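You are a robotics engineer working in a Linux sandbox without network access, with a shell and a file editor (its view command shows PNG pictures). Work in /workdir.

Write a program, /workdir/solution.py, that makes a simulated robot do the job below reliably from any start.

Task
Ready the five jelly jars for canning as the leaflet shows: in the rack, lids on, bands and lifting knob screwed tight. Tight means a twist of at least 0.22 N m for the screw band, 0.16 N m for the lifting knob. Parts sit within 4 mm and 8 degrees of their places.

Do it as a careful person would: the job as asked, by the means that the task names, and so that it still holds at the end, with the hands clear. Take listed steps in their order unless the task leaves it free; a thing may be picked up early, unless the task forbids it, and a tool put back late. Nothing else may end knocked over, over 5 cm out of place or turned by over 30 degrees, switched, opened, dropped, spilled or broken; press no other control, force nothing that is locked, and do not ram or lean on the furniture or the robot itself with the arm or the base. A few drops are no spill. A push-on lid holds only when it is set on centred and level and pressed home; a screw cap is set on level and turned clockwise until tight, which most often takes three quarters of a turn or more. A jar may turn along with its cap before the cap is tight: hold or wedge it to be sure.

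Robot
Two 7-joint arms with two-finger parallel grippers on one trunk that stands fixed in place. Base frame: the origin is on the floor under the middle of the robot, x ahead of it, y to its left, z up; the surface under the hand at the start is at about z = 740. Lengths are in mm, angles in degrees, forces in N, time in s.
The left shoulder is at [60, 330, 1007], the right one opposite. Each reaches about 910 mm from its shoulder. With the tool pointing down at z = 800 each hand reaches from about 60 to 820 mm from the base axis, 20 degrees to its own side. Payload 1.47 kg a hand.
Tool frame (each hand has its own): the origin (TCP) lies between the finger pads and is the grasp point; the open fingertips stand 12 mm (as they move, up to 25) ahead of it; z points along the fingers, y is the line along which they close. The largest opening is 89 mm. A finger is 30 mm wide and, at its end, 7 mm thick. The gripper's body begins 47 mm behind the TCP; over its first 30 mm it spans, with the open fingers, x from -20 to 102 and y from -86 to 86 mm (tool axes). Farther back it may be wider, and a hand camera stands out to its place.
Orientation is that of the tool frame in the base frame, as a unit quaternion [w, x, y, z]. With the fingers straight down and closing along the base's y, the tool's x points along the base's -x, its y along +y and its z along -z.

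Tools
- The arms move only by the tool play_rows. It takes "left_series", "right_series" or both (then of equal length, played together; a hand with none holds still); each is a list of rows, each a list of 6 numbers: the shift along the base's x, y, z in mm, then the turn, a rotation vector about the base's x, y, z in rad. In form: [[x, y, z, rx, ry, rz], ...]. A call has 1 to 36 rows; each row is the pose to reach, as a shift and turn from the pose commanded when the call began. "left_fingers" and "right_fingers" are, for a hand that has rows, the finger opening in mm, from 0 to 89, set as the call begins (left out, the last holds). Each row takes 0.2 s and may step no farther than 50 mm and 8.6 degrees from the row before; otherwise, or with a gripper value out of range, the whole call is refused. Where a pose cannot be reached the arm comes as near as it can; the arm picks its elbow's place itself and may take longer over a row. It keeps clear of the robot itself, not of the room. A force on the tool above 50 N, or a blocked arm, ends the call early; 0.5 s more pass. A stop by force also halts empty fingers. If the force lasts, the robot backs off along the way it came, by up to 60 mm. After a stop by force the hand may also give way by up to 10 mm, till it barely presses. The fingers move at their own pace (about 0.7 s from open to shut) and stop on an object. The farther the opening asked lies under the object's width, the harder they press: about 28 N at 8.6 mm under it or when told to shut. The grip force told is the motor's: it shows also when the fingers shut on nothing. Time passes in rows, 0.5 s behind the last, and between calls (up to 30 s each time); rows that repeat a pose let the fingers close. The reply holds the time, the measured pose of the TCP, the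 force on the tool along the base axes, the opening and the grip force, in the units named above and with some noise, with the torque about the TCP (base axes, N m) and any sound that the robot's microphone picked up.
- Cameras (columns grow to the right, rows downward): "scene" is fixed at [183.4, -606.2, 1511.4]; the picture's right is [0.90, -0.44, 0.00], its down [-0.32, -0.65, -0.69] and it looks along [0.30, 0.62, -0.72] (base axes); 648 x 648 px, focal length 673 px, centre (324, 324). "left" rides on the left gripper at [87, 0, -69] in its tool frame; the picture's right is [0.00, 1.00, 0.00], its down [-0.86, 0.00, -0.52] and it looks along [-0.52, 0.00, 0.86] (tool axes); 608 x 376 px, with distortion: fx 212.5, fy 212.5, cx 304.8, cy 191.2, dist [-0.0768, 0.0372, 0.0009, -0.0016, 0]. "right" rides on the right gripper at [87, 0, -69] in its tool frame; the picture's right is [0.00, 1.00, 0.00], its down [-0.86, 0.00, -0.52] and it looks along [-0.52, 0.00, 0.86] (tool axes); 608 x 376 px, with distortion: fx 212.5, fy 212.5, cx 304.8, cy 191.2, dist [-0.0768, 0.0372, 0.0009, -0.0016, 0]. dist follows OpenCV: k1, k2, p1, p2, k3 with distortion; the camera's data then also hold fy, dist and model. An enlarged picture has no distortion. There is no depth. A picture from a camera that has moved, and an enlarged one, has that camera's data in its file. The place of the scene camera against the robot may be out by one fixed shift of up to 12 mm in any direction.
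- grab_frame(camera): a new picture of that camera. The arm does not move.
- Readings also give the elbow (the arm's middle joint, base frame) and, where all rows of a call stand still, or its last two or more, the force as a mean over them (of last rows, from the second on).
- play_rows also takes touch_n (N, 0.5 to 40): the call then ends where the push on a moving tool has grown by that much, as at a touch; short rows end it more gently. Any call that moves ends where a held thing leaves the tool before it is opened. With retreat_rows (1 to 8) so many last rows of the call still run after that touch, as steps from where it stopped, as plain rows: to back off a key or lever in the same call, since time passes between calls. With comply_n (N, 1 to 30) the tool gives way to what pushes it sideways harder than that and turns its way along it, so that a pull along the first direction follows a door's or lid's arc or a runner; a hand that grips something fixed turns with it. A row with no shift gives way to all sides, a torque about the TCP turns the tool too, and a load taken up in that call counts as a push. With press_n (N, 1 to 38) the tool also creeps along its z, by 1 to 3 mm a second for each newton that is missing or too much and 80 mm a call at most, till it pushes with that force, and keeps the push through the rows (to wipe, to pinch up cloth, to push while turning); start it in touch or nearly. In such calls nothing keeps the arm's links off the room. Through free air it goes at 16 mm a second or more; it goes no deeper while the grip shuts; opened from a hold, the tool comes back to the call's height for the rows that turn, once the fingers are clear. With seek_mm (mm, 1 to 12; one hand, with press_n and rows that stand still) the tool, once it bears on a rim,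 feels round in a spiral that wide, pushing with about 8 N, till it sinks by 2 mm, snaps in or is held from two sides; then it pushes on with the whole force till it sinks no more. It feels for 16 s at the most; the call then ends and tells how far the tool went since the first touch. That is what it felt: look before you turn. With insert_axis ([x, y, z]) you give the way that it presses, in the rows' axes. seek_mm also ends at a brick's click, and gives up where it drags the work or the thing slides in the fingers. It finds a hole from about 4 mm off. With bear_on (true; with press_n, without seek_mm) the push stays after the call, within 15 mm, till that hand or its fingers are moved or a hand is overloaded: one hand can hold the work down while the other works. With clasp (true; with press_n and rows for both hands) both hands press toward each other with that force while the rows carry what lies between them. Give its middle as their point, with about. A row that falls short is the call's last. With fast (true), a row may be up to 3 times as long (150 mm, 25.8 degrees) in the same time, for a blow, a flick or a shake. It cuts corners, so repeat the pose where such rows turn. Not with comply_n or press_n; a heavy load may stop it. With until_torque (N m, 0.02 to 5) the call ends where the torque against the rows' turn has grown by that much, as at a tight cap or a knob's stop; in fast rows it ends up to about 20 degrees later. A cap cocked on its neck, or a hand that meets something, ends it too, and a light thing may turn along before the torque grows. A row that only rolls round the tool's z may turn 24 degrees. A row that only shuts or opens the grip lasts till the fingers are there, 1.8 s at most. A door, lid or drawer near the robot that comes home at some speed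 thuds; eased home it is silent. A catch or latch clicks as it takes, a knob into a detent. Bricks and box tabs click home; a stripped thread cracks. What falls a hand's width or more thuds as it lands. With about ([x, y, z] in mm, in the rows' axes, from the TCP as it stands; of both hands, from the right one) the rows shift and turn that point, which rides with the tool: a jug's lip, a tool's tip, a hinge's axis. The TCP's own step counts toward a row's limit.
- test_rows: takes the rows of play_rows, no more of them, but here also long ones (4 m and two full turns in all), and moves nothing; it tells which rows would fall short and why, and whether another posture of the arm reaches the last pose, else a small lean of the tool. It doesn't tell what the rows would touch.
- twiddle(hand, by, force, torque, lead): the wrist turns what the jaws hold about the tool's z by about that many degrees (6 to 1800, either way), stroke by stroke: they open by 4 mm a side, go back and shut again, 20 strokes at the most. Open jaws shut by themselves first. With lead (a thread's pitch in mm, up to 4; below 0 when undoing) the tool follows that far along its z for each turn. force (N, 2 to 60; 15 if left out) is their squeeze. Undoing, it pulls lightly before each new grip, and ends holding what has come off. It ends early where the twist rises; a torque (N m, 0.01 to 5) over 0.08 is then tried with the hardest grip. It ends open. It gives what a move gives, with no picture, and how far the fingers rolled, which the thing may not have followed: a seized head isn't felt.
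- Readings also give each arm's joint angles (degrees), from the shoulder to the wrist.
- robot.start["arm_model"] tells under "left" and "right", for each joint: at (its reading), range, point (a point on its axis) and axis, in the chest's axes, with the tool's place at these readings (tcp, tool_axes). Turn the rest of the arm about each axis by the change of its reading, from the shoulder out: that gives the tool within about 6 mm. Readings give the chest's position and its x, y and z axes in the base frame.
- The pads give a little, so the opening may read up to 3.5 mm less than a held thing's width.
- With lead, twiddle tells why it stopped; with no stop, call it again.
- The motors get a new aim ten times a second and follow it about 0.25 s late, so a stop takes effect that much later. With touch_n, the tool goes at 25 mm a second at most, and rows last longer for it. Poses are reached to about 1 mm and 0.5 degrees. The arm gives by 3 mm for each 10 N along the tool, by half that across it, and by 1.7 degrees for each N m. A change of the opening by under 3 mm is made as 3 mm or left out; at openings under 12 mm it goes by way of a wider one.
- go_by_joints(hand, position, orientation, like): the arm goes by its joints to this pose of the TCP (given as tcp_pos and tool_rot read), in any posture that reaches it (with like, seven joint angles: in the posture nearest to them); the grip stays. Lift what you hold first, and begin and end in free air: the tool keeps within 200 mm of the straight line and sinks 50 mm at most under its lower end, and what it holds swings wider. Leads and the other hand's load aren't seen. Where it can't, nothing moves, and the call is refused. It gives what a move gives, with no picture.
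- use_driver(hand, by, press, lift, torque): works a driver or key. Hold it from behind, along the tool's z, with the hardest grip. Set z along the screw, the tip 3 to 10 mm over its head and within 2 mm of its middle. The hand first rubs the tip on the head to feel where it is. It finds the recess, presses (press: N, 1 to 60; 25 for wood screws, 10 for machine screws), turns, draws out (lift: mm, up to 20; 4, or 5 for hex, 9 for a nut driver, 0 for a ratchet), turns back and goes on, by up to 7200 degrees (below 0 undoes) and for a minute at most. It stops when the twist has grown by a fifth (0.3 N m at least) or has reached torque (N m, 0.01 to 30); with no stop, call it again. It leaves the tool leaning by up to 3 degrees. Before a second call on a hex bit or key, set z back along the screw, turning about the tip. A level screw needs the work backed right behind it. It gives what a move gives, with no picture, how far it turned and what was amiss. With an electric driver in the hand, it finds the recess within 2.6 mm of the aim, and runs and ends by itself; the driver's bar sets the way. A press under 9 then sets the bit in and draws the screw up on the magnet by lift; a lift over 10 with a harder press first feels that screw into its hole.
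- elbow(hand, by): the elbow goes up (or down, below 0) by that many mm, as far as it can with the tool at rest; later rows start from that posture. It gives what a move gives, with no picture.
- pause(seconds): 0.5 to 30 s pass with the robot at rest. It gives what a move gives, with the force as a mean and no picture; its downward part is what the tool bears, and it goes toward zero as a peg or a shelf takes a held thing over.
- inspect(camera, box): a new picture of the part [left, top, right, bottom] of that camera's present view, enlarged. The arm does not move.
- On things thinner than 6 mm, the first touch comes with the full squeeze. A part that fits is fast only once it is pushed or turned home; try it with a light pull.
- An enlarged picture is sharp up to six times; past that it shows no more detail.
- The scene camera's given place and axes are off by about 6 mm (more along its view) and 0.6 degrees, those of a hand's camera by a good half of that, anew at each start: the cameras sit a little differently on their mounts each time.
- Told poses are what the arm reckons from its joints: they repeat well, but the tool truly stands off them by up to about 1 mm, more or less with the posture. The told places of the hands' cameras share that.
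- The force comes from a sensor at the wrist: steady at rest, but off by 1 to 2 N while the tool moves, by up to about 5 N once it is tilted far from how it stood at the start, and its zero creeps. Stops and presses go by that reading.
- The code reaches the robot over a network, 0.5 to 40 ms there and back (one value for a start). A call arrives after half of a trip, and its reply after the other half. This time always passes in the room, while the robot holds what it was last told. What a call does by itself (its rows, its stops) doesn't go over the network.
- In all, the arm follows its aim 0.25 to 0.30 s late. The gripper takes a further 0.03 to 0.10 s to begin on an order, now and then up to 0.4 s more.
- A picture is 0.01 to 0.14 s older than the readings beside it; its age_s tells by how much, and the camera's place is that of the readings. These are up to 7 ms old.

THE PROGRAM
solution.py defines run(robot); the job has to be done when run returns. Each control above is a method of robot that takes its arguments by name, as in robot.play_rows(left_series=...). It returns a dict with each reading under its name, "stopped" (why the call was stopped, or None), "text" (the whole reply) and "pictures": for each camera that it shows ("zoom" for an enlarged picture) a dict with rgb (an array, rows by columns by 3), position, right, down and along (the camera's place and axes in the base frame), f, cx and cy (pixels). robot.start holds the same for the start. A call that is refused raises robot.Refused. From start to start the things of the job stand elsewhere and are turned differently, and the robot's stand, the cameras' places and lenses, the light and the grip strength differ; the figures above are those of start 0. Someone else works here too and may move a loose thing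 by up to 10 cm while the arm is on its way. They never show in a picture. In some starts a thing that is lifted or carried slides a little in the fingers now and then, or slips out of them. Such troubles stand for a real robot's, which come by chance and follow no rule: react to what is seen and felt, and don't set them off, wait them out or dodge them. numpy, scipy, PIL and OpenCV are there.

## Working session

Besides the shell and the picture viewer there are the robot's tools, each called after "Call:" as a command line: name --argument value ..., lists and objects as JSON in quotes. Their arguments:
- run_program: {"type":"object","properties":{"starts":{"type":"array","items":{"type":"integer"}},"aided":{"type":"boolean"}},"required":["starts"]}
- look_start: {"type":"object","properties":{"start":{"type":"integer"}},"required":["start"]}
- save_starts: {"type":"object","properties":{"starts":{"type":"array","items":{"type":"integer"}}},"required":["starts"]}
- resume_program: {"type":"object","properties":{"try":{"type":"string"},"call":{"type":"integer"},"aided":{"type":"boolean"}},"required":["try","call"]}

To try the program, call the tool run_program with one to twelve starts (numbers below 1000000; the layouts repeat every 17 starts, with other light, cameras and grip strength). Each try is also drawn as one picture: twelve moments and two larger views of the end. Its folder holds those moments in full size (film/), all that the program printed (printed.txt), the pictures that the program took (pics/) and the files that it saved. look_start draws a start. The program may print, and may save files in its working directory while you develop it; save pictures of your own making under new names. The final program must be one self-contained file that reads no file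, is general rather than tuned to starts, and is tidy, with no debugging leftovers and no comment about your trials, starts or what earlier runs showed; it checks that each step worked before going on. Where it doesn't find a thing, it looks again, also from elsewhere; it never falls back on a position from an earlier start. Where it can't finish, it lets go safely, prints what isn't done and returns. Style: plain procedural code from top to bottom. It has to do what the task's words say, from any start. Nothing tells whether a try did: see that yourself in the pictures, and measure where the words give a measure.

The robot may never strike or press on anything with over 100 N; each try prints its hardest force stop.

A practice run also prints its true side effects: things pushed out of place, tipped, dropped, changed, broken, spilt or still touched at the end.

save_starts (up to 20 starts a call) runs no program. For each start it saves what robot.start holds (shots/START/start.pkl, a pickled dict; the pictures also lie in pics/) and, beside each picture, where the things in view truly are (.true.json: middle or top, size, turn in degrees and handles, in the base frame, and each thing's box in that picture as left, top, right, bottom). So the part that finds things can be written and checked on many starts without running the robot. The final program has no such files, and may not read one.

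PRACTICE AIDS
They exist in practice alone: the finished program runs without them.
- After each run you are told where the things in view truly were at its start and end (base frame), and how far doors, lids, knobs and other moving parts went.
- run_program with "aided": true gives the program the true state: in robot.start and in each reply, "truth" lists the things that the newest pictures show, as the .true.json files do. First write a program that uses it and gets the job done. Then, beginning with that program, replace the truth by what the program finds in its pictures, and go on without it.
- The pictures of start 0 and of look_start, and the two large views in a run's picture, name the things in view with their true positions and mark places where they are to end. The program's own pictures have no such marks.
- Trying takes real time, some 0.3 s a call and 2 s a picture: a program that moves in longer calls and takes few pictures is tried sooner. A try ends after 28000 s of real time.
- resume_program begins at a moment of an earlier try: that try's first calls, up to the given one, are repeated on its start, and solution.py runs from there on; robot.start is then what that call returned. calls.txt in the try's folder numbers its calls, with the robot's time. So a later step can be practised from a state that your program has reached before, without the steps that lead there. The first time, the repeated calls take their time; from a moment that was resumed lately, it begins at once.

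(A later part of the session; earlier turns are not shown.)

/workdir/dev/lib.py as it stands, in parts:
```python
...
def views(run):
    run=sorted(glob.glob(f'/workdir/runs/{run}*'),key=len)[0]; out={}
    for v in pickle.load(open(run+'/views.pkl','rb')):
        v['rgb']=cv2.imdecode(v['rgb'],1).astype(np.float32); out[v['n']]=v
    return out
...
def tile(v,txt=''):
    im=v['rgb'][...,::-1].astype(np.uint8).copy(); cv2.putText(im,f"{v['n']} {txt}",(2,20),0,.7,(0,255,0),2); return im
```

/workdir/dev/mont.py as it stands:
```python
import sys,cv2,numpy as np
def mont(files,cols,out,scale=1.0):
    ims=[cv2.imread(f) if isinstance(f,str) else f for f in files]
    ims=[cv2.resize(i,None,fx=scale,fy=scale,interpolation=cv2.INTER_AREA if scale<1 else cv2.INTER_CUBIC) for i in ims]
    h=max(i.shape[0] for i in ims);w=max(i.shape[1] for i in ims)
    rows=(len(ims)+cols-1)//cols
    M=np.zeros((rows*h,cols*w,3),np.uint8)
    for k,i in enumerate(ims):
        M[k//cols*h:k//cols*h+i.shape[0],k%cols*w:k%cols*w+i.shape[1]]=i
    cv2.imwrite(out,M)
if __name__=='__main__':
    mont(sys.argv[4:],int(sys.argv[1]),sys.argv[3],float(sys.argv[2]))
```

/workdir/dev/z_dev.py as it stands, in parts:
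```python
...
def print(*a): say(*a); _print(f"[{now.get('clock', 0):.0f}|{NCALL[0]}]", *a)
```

```bash
cd /workdir && grep -n "knob" runs/040_start75/log.txt | cut -c1-200 | head -14; sed -n '/state 35/,$p' runs/040_start76/log.txt | cut -c1-200 | head -50;  sed -n '/state 35/,$p' runs/040_start71/log.txt | tail -6| cut -c1-200; grep -n -B3 -A3 "lid l level" runs/040_start68/log.txt | grep -n "59[0-9]" | head; cat > tmp/v75.py <<'E'
import sys; sys.path.insert(0,'/workdir/dev')
from lib import *
V=views('040_start75'); ks=[k for k in V if k>740]; print(ks)
sel=[k for k in ks if 775<k<822][:9]+[848,850,852]
mont([tile(V[k]) for k in sel if k in V],4,'/workdir/tmp/m.png',0.7)
E
python tmp/v75.py
```

```text
17:[55|43] stock knob [[626, 470]]
236:[561|366]    knob 3 128 (array([626.9, 488.9, 764.4]), array([ 4. , 92.3, 38.3]))
237:[576|386] right knob [626.9 488.9 764.4] [ 4.  92.3 38.3] 132 (('left', 33), array([685.2, 526. , 782.5]), array([0., 0., 1.]), 'tool', array([ 52. ,  16.3, -83.9]))
238:[578|387] pick knob left 33
239:[584|390]    knob 4 123 (array([627. , 488.9, 764.7]), array([ 4.3, 92.1, 38.7]))
246:[614|417] stock knob [[758, 568]]
247:[632|425]    knob 3 72 (array([764.7, 570.7, 760.5]), array([ 7.2, -0.1, 99.7]))
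248:[646|445] right knob [764.7 570.7 760.5] [  0.   0. 100.] 138 (('left', 15), array([685.2, 546. , 782.5]), array([0., 0., 1.]), 'tool', array([ 24.5,   8.5, -96.6]))
249:[649|446] pick knob left 15
250:[655|449]    knob 4 79 (array([764.3, 570.2, 760.1]), array([ 3.6, -3.5, 99.9]))
255:[695|467]    knob 3 100 (array([684.1, 546. , 760.3]), array([ -3.1, -20.2,  97.9]))
256:[709|487] right knob [684.1 546.  760.3] [ -3.1 -20.2  97.9] 129 (('left', 0), array([625.2, 506. , 782.5]), array([0., 0., 1.]), 'tool', array([   0.,    0., -100.]))
257:[711|488] pick knob left 0
258:[716|490]    knob 4 93 (array([684.4, 546.5, 760.4]), array([ -0.9, -15.5,  98.8]))
[1209|719] == state 35
[1218|723] pick knob left 0
[1221|725]    knob 4 134 (array([559.9, 359. , 781.6]), array([ -0.4,  -0.7, 100. ]))
[1226|727]    feel False [-0.3 -0.3 -0.2] [0.0, 0.4, 0.2]
[1229|729]    gap 39.3 27.7 [ -9  19   6 120  -3  40   2]
[1233|731]    rack l 39 [ 666.3   42.   746.  -359.3] (array([-0.7, -1. ]), -89.0)
[1242|734]    feel True [0.4 0.9 4.9] [0.0, 0.6, 0.1]
[1244|735]    twist 10 False [666.3  43.  890.8] 94 [-3.8, 3.9, 6.0] T 0.03 0.04 39.3 [ 379.8 -479.9  990.1] [-0.6, -1.5, -0.8]
[1249|736]    twist 250.0 False [665.7  41.7 889.7] -155 [-4.4, 2.1, 9.1] T 0.02 0.04 39.3 [ 379.8 -479.9  990.1] [-0.3, -1.6, -0.8]
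[1263|741]    twist 260.0 False [666.9  42.3 884.4] -155 [-1.6, 3.6, 10.4] T 0.01 0.05 39.5 [ 379.8 -479.8  990.1] [-0.2, -1.6, -1.1]
[1277|746]    twist 260.0 False [666.4  41.7 884.5] -156 [-3.9, 1.9, 10.3] T 0.02 0.05 39.3 [ 379.8 -479.9  990.1] [-0.3, -1.7, -0.8]
[1290|751]    twist 260.0 False [665.8  41.6 883.9] -155 [-4.5, 2.7, 10.4] T 0.03 0.05 39.5 [ 379.8 -479.8  990.1] [-0.4, -1.6, -0.9]
[1302|756]    twist 260.0 False [666.3  41.6 883. ] -155 [-4.1, 3.1, 10.7] T 0.04 0.06 39.5 [ 379.8 -479.8  990.1] [-0.4, -1.7, -0.6]
[1316|761]    twist 260.0 False [665.7  41.2 883.6] -155 [-4.4, 2.5, 10.7] T 0.02 0.05 39.5 [ 379.8 -479.8  990.1] [0.0, -2.0, -0.5]
[1329|766]    twist 260.0 False [665.9  41.4 884.2] -156 [-3.4, 1.0, 10.4] T 0.03 0.06 39.5 [ 379.8 -479.9  990.1] [-0.4, -2.0, -0.4]
[1342|771]    twist 260.0 False [666.4  41.6 883.8] -155 [-2.8, 2.4, 10.8] T 0.03 0.05 39.5 [ 379.8 -479.9  990.1] [-0.1, -1.7, -0.7]
[1352|776]    twist 260.0 True [666.5  41.7 885.1] 40 [-0.6, 0.0, 0.6] T -0.13 0.05 40.0 [ 380.1 -479.9  989.9] [-0.2, -1.9, -0.9]
[1353|777]    twist 1.5 False [666.6  41.7 885. ] 39 [-4.7, 1.5, 9.6] T 0.13 0.05 40.0 [ 379.8 -479.9  990.1] [-0.3, -1.6, -0.8]
[1354|778]    twist 1.5 False [666.6  41.7 885.1] 37 [-4.8, 1.5, 9.6] T 0.15 0.05 40.0 [ 379.8 -479.9  990.1] [-0.1, -1.7, -0.7]
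[1355|779]    twist 1.5 False [666.6  41.7 885. ] 36 [-4.4, 2.1, 9.4] T 0.16 0.05 40.0 [ 379.8 -479.9  990.1] [-0.3, -1.6, -0.8]
[1356|780]    twist 1.5 False [666.6  41.7 885.1] 35 [-4.5, 2.2, 9.8] T 0.18 0.04 40.0 [ 379.8 -479.9  990.1] [-0.3, -1.7, -0.8]
[1358|781]    twist 1.5 False [666.6  41.7 885.1] 33 [-4.3, 2.2, 9.9] T 0.19 0.05 40.0 [ 379.8 -479.9  990.1] [-0.2, -1.8, -0.7]
[1359|782]    twist 1.5 False [666.6  41.6 885. ] 32 [-4.9, 2.6, 10.0] T 0.22 0.05 40.0 [ 379.7 -479.9  990.1] [0.0, -1.9, -0.7]
[1360|783]    twist 1.5 False [666.7  41.7 885. ] 30 [-4.5, 1.9, 9.6] T 0.22 0.05 40.0 [ 379.8 -479.8  990.1] [-0.3, -1.6, -0.6]
[1361|784]    twist 1.5 False [666.7  41.6 885. ] 29 [-4.4, 1.9, 9.9] T 0.24 0.05 40.0 [ 379.8 -479.9  990.1] [0.0, -1.7, -0.7]
[1362|785]    twist 1.5 False [666.7  41.6 885. ] 27 [-4.4, 1.6, 9.8] T 0.29 0.05 40.0 [ 379.8 -479.9  990.1] [-0.3, -1.8, -0.6]
[1363|786]    twist 1.5 False [666.7  41.6 885. ] 26 [-4.4, 1.3, 9.5] T 0.28 0.05 40.0 [ 379.8 -479.9  990.1] [-0.2, -1.6, -0.6]
[1364|787]    twist 1.5 False [666.7  41.6 885. ] 24 [-4.3, 2.0, 9.6] T 0.27 0.05 40.0 [ 379.8 -479.9  990.1] [0.0, -1.7, -0.6]
[1365|788]    twist 1.5 False [666.5  41.4 885. ] 23 [-5.6, 2.5, 9.7] T 0.24 0.05 40.0 [ 379.7 -479.8  990.1] [-0.2, -1.7, -0.7]
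[1366|789]    twist 1.5 False [666.6  41.4 884.9] 21 [-5.8, 2.8, 10.8] T 0.25 0.06 40.0 [ 379.7 -479.9  990.1] [-0.1, -1.8, -0.6]
[1368|790]    twist 1.5 False [666.6  41.4 884.9] 20 [-5.4, 2.3, 11.0] T 0.27 0.05 40.0 [ 379.7 -479.9  990.1] [-0.1, -1.8, -0.6]
[1369|791]    twist 1.5 False [666.6  41.3 884.9] 19 [-5.5, 1.7, 9.7] T 0.41 0.06 40.0 [ 379.8 -479.8  990.1] [-0.2, -1.9, -0.7]
[1382|799]    knob 3 126 (array([666.3,  41. , 879.4]), array([ -1.3,  -1.7, 100. ]))
[1382|799] == state 36
[1386|800] Done.
[1386|800] END [3, 3, 3, 3, 3]
[1253|715]    twist 1.5 False [612.3  83.  884.7] 24 [-3.6, 1.7, 10.4] T 0.33 0.05 39.2 [ 379.9 -479.8  990.2] [-0.2, -0.4, 1.2]
[1254|716]    twist 1.5 False [612.4  83.  884.5] 23 [-3.4, 1.5, 10.5] T 0.55 0.04 39.6 [ 379.9 -479.8  990.2] [-0.2, -0.4, 1.3]
[1268|724]    knob 3 117 (array([612. ,  82.4, 880.7]), array([ -2.1,  -2.1, 100. ]))
[1268|724] == state 36
[1272|725] Done.
[1272|725] END [3, 3, 3, 3, 3]
26:137-[385|261]    jar l level q0.82 [594.5  91.2 818. ] d[ 0.2 -0.1 -0. ] tilt 0.0 err [ 0.5  0.2 -0. ] t0
29:140:[388|264]    lid l level q0.61 [594.4  92.5 842.4] d[0.2 0.8 0. ] tilt 0.1 err [4.4 0.5 2.9] t0
34:145:[398|273]    lid l level q0.60 [590.6  88.9 820. ] d[-3.9 -2.2 -0. ] tilt 0.0 err [-0.4 -1.1 -1.5] t4
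35:146-[398|273]    lid l free q0.93 [591.5  90.8 822.9] d[-3.  -0.4  2.9] tilt 3.0 err [0.4 0.6 1.4] t4
42:153-[448|291]    lid l free q0.91 [591.8  91.4 820.9] d[-2.5  0.1  0.9] tilt 6.2 err [ 0.6  0.3 -0.6] t4
44:155-[451|293]    lid l free q0.94 [591.9  91.8 822.3] d[-2.4  0.6  2.3] tilt 3.1 err [0.8 0.8 0.8] t4
50:161:[499|311]    lid l level q0.60 [591.9  93.9 820. ] d[-2.4  2.6  0. ] tilt 0.0 err [-0.1  0.9 -1.5] t4
51:162-[499|311]    lid l free q0.89 [593.6  93.9 821.1] d[-0.7  2.6  1.1] tilt 6.7 err [ 1.3  1.1 -0.4] t4
52:163:[502|313]    lid l level q0.74 [591.5  92.9 820. ] d[-2.7  1.6  0. ] tilt 0.0 err [-0.5 -0.1 -1.5] t4
53:164-[502|313]    lid l free q0.91 [593.6  93.5 820.9] d[-0.7  2.2  0.9] tilt 5.4 err [ 1.3  0.5 -0.6] t4
[775, 783, 790, 805, 807, 809, 811, 818, 828, 829, 831, 832, 834, 835, 837, 838, 840, 841, 843, 844, 848, 850, 852, 856, 857, 859, 860, 862, 863, 865, 866, 868, 869, 871, 872, 878, 880, 882, 886, 887, 889, 890, 892, 893, 895, 896, 898, 899, 901, 902, 907, 909, 911, 915, 916, 918, 919, 921, 922, 924, 925, 927, 928, 930, 931]
```

View /workdir/tmp/m.png

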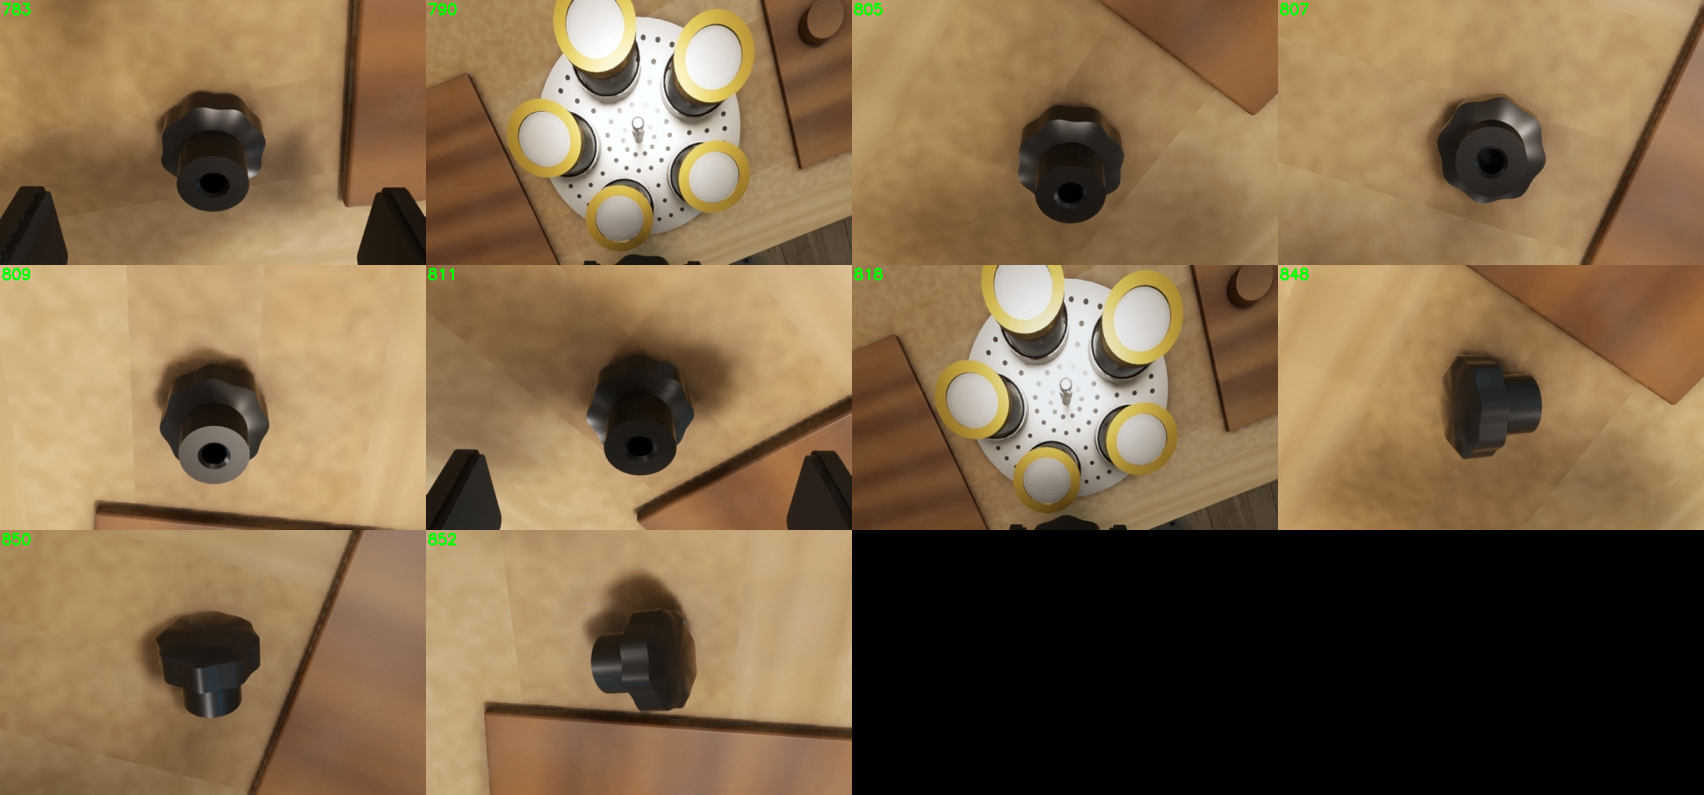

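```bash
cd /workdir && sed -n '33,75p' runs/040_start76/log.txt | cut -c1-200; sed -n '68,82p' runs/040_start76/calls.txt | cut -c1-260; echo -----; sed -n '134,182p' runs/040_start68/log.txt | cut -c1-180
```

```text
[98|67]    jar l free q0.87 [673.8 209.4 818. ] d[-0.2 -0.6 -1. ] tilt 0.0 err [-0.2 -0.5 -1. ] t0
[98|67] pick jar left 0
[101|69]    jar l free q0.95 [673.6 209.7 817.8] d[-0.2  0.2 -0.2] tilt 0.1 err [-0.4 -0.3 -1.2] t0
[105|71]    feel False [0.4 0.  0.1] [0.1, 0.0, 0.0]
[109|74] Mishap: the left hand fell short.
[115|77]    feel True [-1.7  0.7 39.3] [-0.6, 0.5, -0.4]
[118|79]    set down [ 8 35  3 84 -2 60  1]
[124|83]    rack l 72 [659.7  39.4 746.   -0.1] (array([-0.3, -0.6]), -90.0)
[126|85]    jar l level q0.43 [743.2  35.9 818. ] d[10.4 -3.4  0. ] tilt 0.0 err [141.2 -47.1   0. ] t0
[126|85]    jar l free q0.66 NOT FOUND near [732.7  39.3 818. ]
[129|87]    jar l level q0.38 NOT FOUND near [732.7  39.3 818. ]
[129|87]    jar l free q0.68 NOT FOUND near [732.7  39.3 818. ]
[132|89]    jar l level q0.38 NOT FOUND near [682.4 108.8 818. ]
[132|89]    jar l free q0.65 NOT FOUND near [682.4 108.8 818. ]
[134|91]    jar l level q0.36 NOT FOUND near [682.4 108.8 818. ]
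[134|91]    jar l free q0.71 NOT FOUND near [682.4 108.8 818. ]
[137|93]    jar l level q0.83 [602.1  82.  817.9] d[ 1.4 -0.3 -0.1] tilt 0.2 err [ 0.2 -1.  -0.1] t0
[139|95]    jar l level q0.40 NOT FOUND near [600.6  -3.5 818. ]
[139|95]    jar l free q0.71 NOT FOUND near [600.6  -3.5 818. ]
[142|97]    jar l level q0.39 NOT FOUND near [600.6  -3.5 818. ]
[142|97]    jar l free q0.68 NOT FOUND near [600.6  -3.5 818. ]
[145|99]    jar l level q0.38 NOT FOUND near [682.2 -30.1 818. ]
[145|99]    jar l free q0.71 NOT FOUND near [682.2 -30.1 818. ]
[148|101]    jar l level q0.35 NOT FOUND near [682.2 -30.1 818. ]
[148|101]    jar l free q0.70 NOT FOUND near [682.2 -30.1 818. ]
[153|103]    jar l free q0.91 [670.3 210.5 817.9] d[-3.4  0.9  0.1] tilt 0.1 err [-0.7 -0.4 -1.1] t0
[153|103] pick jar left 0
[157|105]    jar l free q0.93 [670.4 210.5 818.1] d[0.2 0.  0.2] tilt 0.1 err [-0.5 -0.4 -0.9] t0
[161|107]    feel False [ 0.4 -0.6 -0.3] [0.2, -0.3, 0.1]
[164|109]    gap 54.3 28.1 [ 5 38  7 87 -5 54 33]
[164|109] put 1
[167|111]    rack l 68 [659.6  39.3 746.   -0.1] (array([-0.4, -0.7]), -90.0)
[167|112]    jar l free q0.83 [615.9  32.4 954.6] d[-0.1 -0.1 -0.1] tilt 0.5 err [-0.2 -0.9 -1.4] t0
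[167|112]    held moved [-0.1  0.1  0.1] 0.1
[172|114]    jar l free q0.85 [682.2 108.7 857.7] d[ 0.1  0.  -0.3] tilt 0.3 err [ 0.3 -0.2 -1.3] t0
[172|114]    held moved [ 0.1 -0.   0.3] 0.2
[178|117]    feel False [ 0.6 -0.3  2.8] [-0.4, 0.1, 3.0]
[184|122]    jar l level q0.91 [683.3 108.5 817.9] d[ 1.  -0.2 -0.1] tilt 0.2 err [ 0.4 -0.5 -0.1] t0
[187|124]    jar l free q0.86 [629.8 397.2 818. ] d[-0.2 -0.8 -1. ] tilt 0.1 err [-0.3 -0.8 -1. ] t0
[187|124] pick jar left 8
[190|126]    jar l free q0.90 [630.  397.4 817.9] d[ 0.2  0.1 -0.1] tilt 0.1 err [-0.1 -0.7 -1.1] t0
[194|128]    feel False [ 0.7 -0.  -0.3] [-0.6, 0.2, 0.1]
[197|130]    gap 54.3 28.5 [-12  24   6 111  -4  35   2]
68 101.2 s play_rows
69 101.2 s inspect
70 102.3 s play_rows
71 105.4 s play_rows
72 106.7 s play_rows
73 108.1 s play_rows
74 109.0 s play_rows
75 113.1 s play_rows
76 114.0 s play_rows
77 115.2 s play_rows
78 116.4 s play_rows
79 117.7 s play_rows
80 118.8 s play_rows
81 121.0 s go_by_joints
82 124.3 s play_rows
-----
[377|257]    feel False [-0.3 -0.4  0.4] [-0.4, 0.1, 0.2]
[380|259]    gap 48.8 19.4 [ 36  51  25  73 -23  60  12]
[380|259] put 0
[385|261]    jar l level q0.82 [594.5  91.2 818. ] d[ 0.2 -0.1 -0. ] tilt 0.0 err [ 0.5  0.2 -0. ] t0
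[385|262]    lid l level q0.68 [565.   90.3 888. ] d[ 3.4 -0.8 -0. ] tilt 0.0 err [ 4.  -0.7  2.5] t0
[385|262]    held moved [3.3 1.1 0. ] 0.1
[388|264]    lid l level q0.61 [594.4  92.5 842.4] d[0.2 0.8 0. ] tilt 0.1 err [4.4 0.5 2.9] t0
[388|264]    held moved [ 0.3 -0.8 -0. ] 0.0
[392|267]    feel True [ 0.7 -0.9  9.2] [-0.4, 0.3, 0.4]
[396|271]    lid l level q0.67 [588.5  89.7 820. ] d[-6.  -1.5 -0. ] tilt 0.0 err [-2.5 -0.3 -1.5] t4
[396|271]    lid l free q0.94 [589.4  89.9 819.7] d[-5.1 -1.3 -0.3] tilt 3.7 err [-1.7 -0.2 -1.8] t4
[398|273]    lid l level q0.60 [590.6  88.9 820. ] d[-3.9 -2.2 -0. ] tilt 0.0 err [-0.4 -1.1 -1.5] t4
[398|273]    lid l free q0.93 [591.5  90.8 822.9] d[-3.  -0.4  2.9] tilt 3.0 err [0.4 0.6 1.4] t4
[398|273] centre lid 0 [-4.8 -1.4 -0.3]
[406|275]    feel False [-0.2 -0.1 -0.6] [-0.3, 0.1, 0.0]
[420|279]    feel False [ 0.5 -0.1  0.3] [-0.3, 0.1, -0.2]
[430|283]    feel False [-0.   0.   0.1] [-0.5, 0.2, -0.1]
[443|287]    feel False [-0.2  0.2 -0.2] [-0.1, 0.4, -0.2]
[448|291]    lid l level q0.63 [589.5  90.7 820. ] d[-4.8 -0.5 -0. ] tilt 0.0 err [-1.5 -0.3 -1.5] t4
[448|291]    lid l free q0.91 [591.8  91.4 820.9] d[-2.5  0.1  0.9] tilt 6.2 err [ 0.6  0.3 -0.6] t4
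[451|293]    lid l level q0.66 [589.7  89.6 820. ] d[-4.6 -1.7  0. ] tilt 0.0 err [-1.3 -1.4 -1.5] t4
[451|293]    lid l free q0.94 [591.9  91.8 822.3] d[-2.4  0.6  2.3] tilt 3.1 err [0.8 0.8 0.8] t4
[451|293] centre lid 0 [-2.5  0.1  0.9]
[458|295]    feel False [0.3 0.4 0.5] [-0.4, 0.2, -0.2]
[467|299]    feel False [0.2 0.  0.4] [-0.4, 0.4, -0.1]
[481|303]    feel False [ 0.4 -0.4 -0.3] [-0.2, 0.3, -0.2]
[490|307]    feel False [0.5 0.  0.4] [-0.3, 0.1, -0.2]
[499|311]    lid l level q0.60 [591.9  93.9 820. ] d[-2.4  2.6  0. ] tilt 0.0 err [-0.1  0.9 -1.5] t4
[499|311]    lid l free q0.89 [593.6  93.9 821.1] d[-0.7  2.6  1.1] tilt 6.7 err [ 1.3  1.1 -0.4] t4
[502|313]    lid l level q0.74 [591.5  92.9 820. ] d[-2.7  1.6  0. ] tilt 0.0 err [-0.5 -0.1 -1.5] t4
[502|313]    lid l free q0.91 [593.6  93.5 820.9] d[-0.7  2.2  0.9] tilt 5.4 err [ 1.3  0.5 -0.6] t4
[502|313] centre lid 0 [-0.7  2.6  1.1]
[510|315]    feel False [0.3 0.1 0.1] [-0.4, 0.2, -0.4]
[519|319]    feel False [-0.5 -0.4 -0.2] [-0.1, 0.2, -0.4]
[533|323]    feel False [ 0.1  0.  -0.2] [-0.4, 0.2, -0.3]
[542|327]    feel False [ 0.4  0.4 -1.1] [-0.4, 0.2, -0.3]
[551|331]    lid l level q0.60 [591.8  93.5 820. ] d[-2.5  2.2  0. ] tilt 0.0 err [-0.2  0.5 -1.5] t4
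[551|331]    lid l free q0.87 [593.4  93.1 820.3] d[-0.8  1.8  0.3] tilt 7.4 err [ 1.2  0.2 -1.2] t4
[554|333]    lid l level q0.73 [591.9  92.2 820. ] d[-2.3  0.9  0. ] tilt 0.0 err [-0.1 -0.8 -1.5] t4
[559|335]    upturned lid l free q0.50 NOT FOUND near [ 458. -106.  766.]
[559|335]    lid l level q0.89 [ 458.8 -107.5  766. ] d[ 0.8 -1.5 -0. ] tilt 0.1 err [0.8 0.5 0.5] t0
[559|335]    lid l level q0.89 [ 458.8 -107.5  766. ] d[ 0. -0. -0.] tilt 0.1 err [0.8 0.5 0.5] t0
[559|335] pick lid left 0
[562|337]    lid l level q0.67 [ 459.1 -108.3  766. ] d[ 0.3 -0.8  0. ] tilt 0.0 err [ 1.1 -0.3  0.5] t0
[565|339]    feel False [-0.6 -0.  -0.2] [-0.4, 0.5, -0.4]
[568|341]    gap 49.2 19.6 [ 27  37  24  97 -18  49  11]
[568|341] put 1
[572|343]    jar l level q0.84 [539.1 156.8 818. ] d[ 0.4  0.1 -0. ] tilt 0.0 err [ 0.1 -0.2 -0. ] t0
[572|344]    lid l level q0.78 [506.5 153.9 889.1] d[-0.2 -0.7 -0. ] tilt 0.1 err [ 0.5 -0.1 -0.4] t0
```

```bash
cd /workdir && cat > tmp/v.py <<'E'
import sys; sys.path.insert(0,'/workdir/dev')
from lib import *
V=views('040_start76'); W=views('040_start68'); print([k for k in V if 60<k<125],[k for k in W if 255<k<335])
a=[k for k in V if k>=67][:2]+[k for k in V if k>100][:2]
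b=[k for k in W if k>=261][:8]
mont([tile(V[k]) for k in a]+[tile(W[k]) for k in b],4,'/workdir/tmp/m.png',0.7)
E
python tmp/v.py
```

```text
[65, 67, 69, 83, 85, 87, 89, 91, 93, 95, 97, 99, 101, 103, 105, 111, 112, 114, 122, 124] [261, 262, 264, 271, 273, 291, 293, 311, 313, 331, 333]
```

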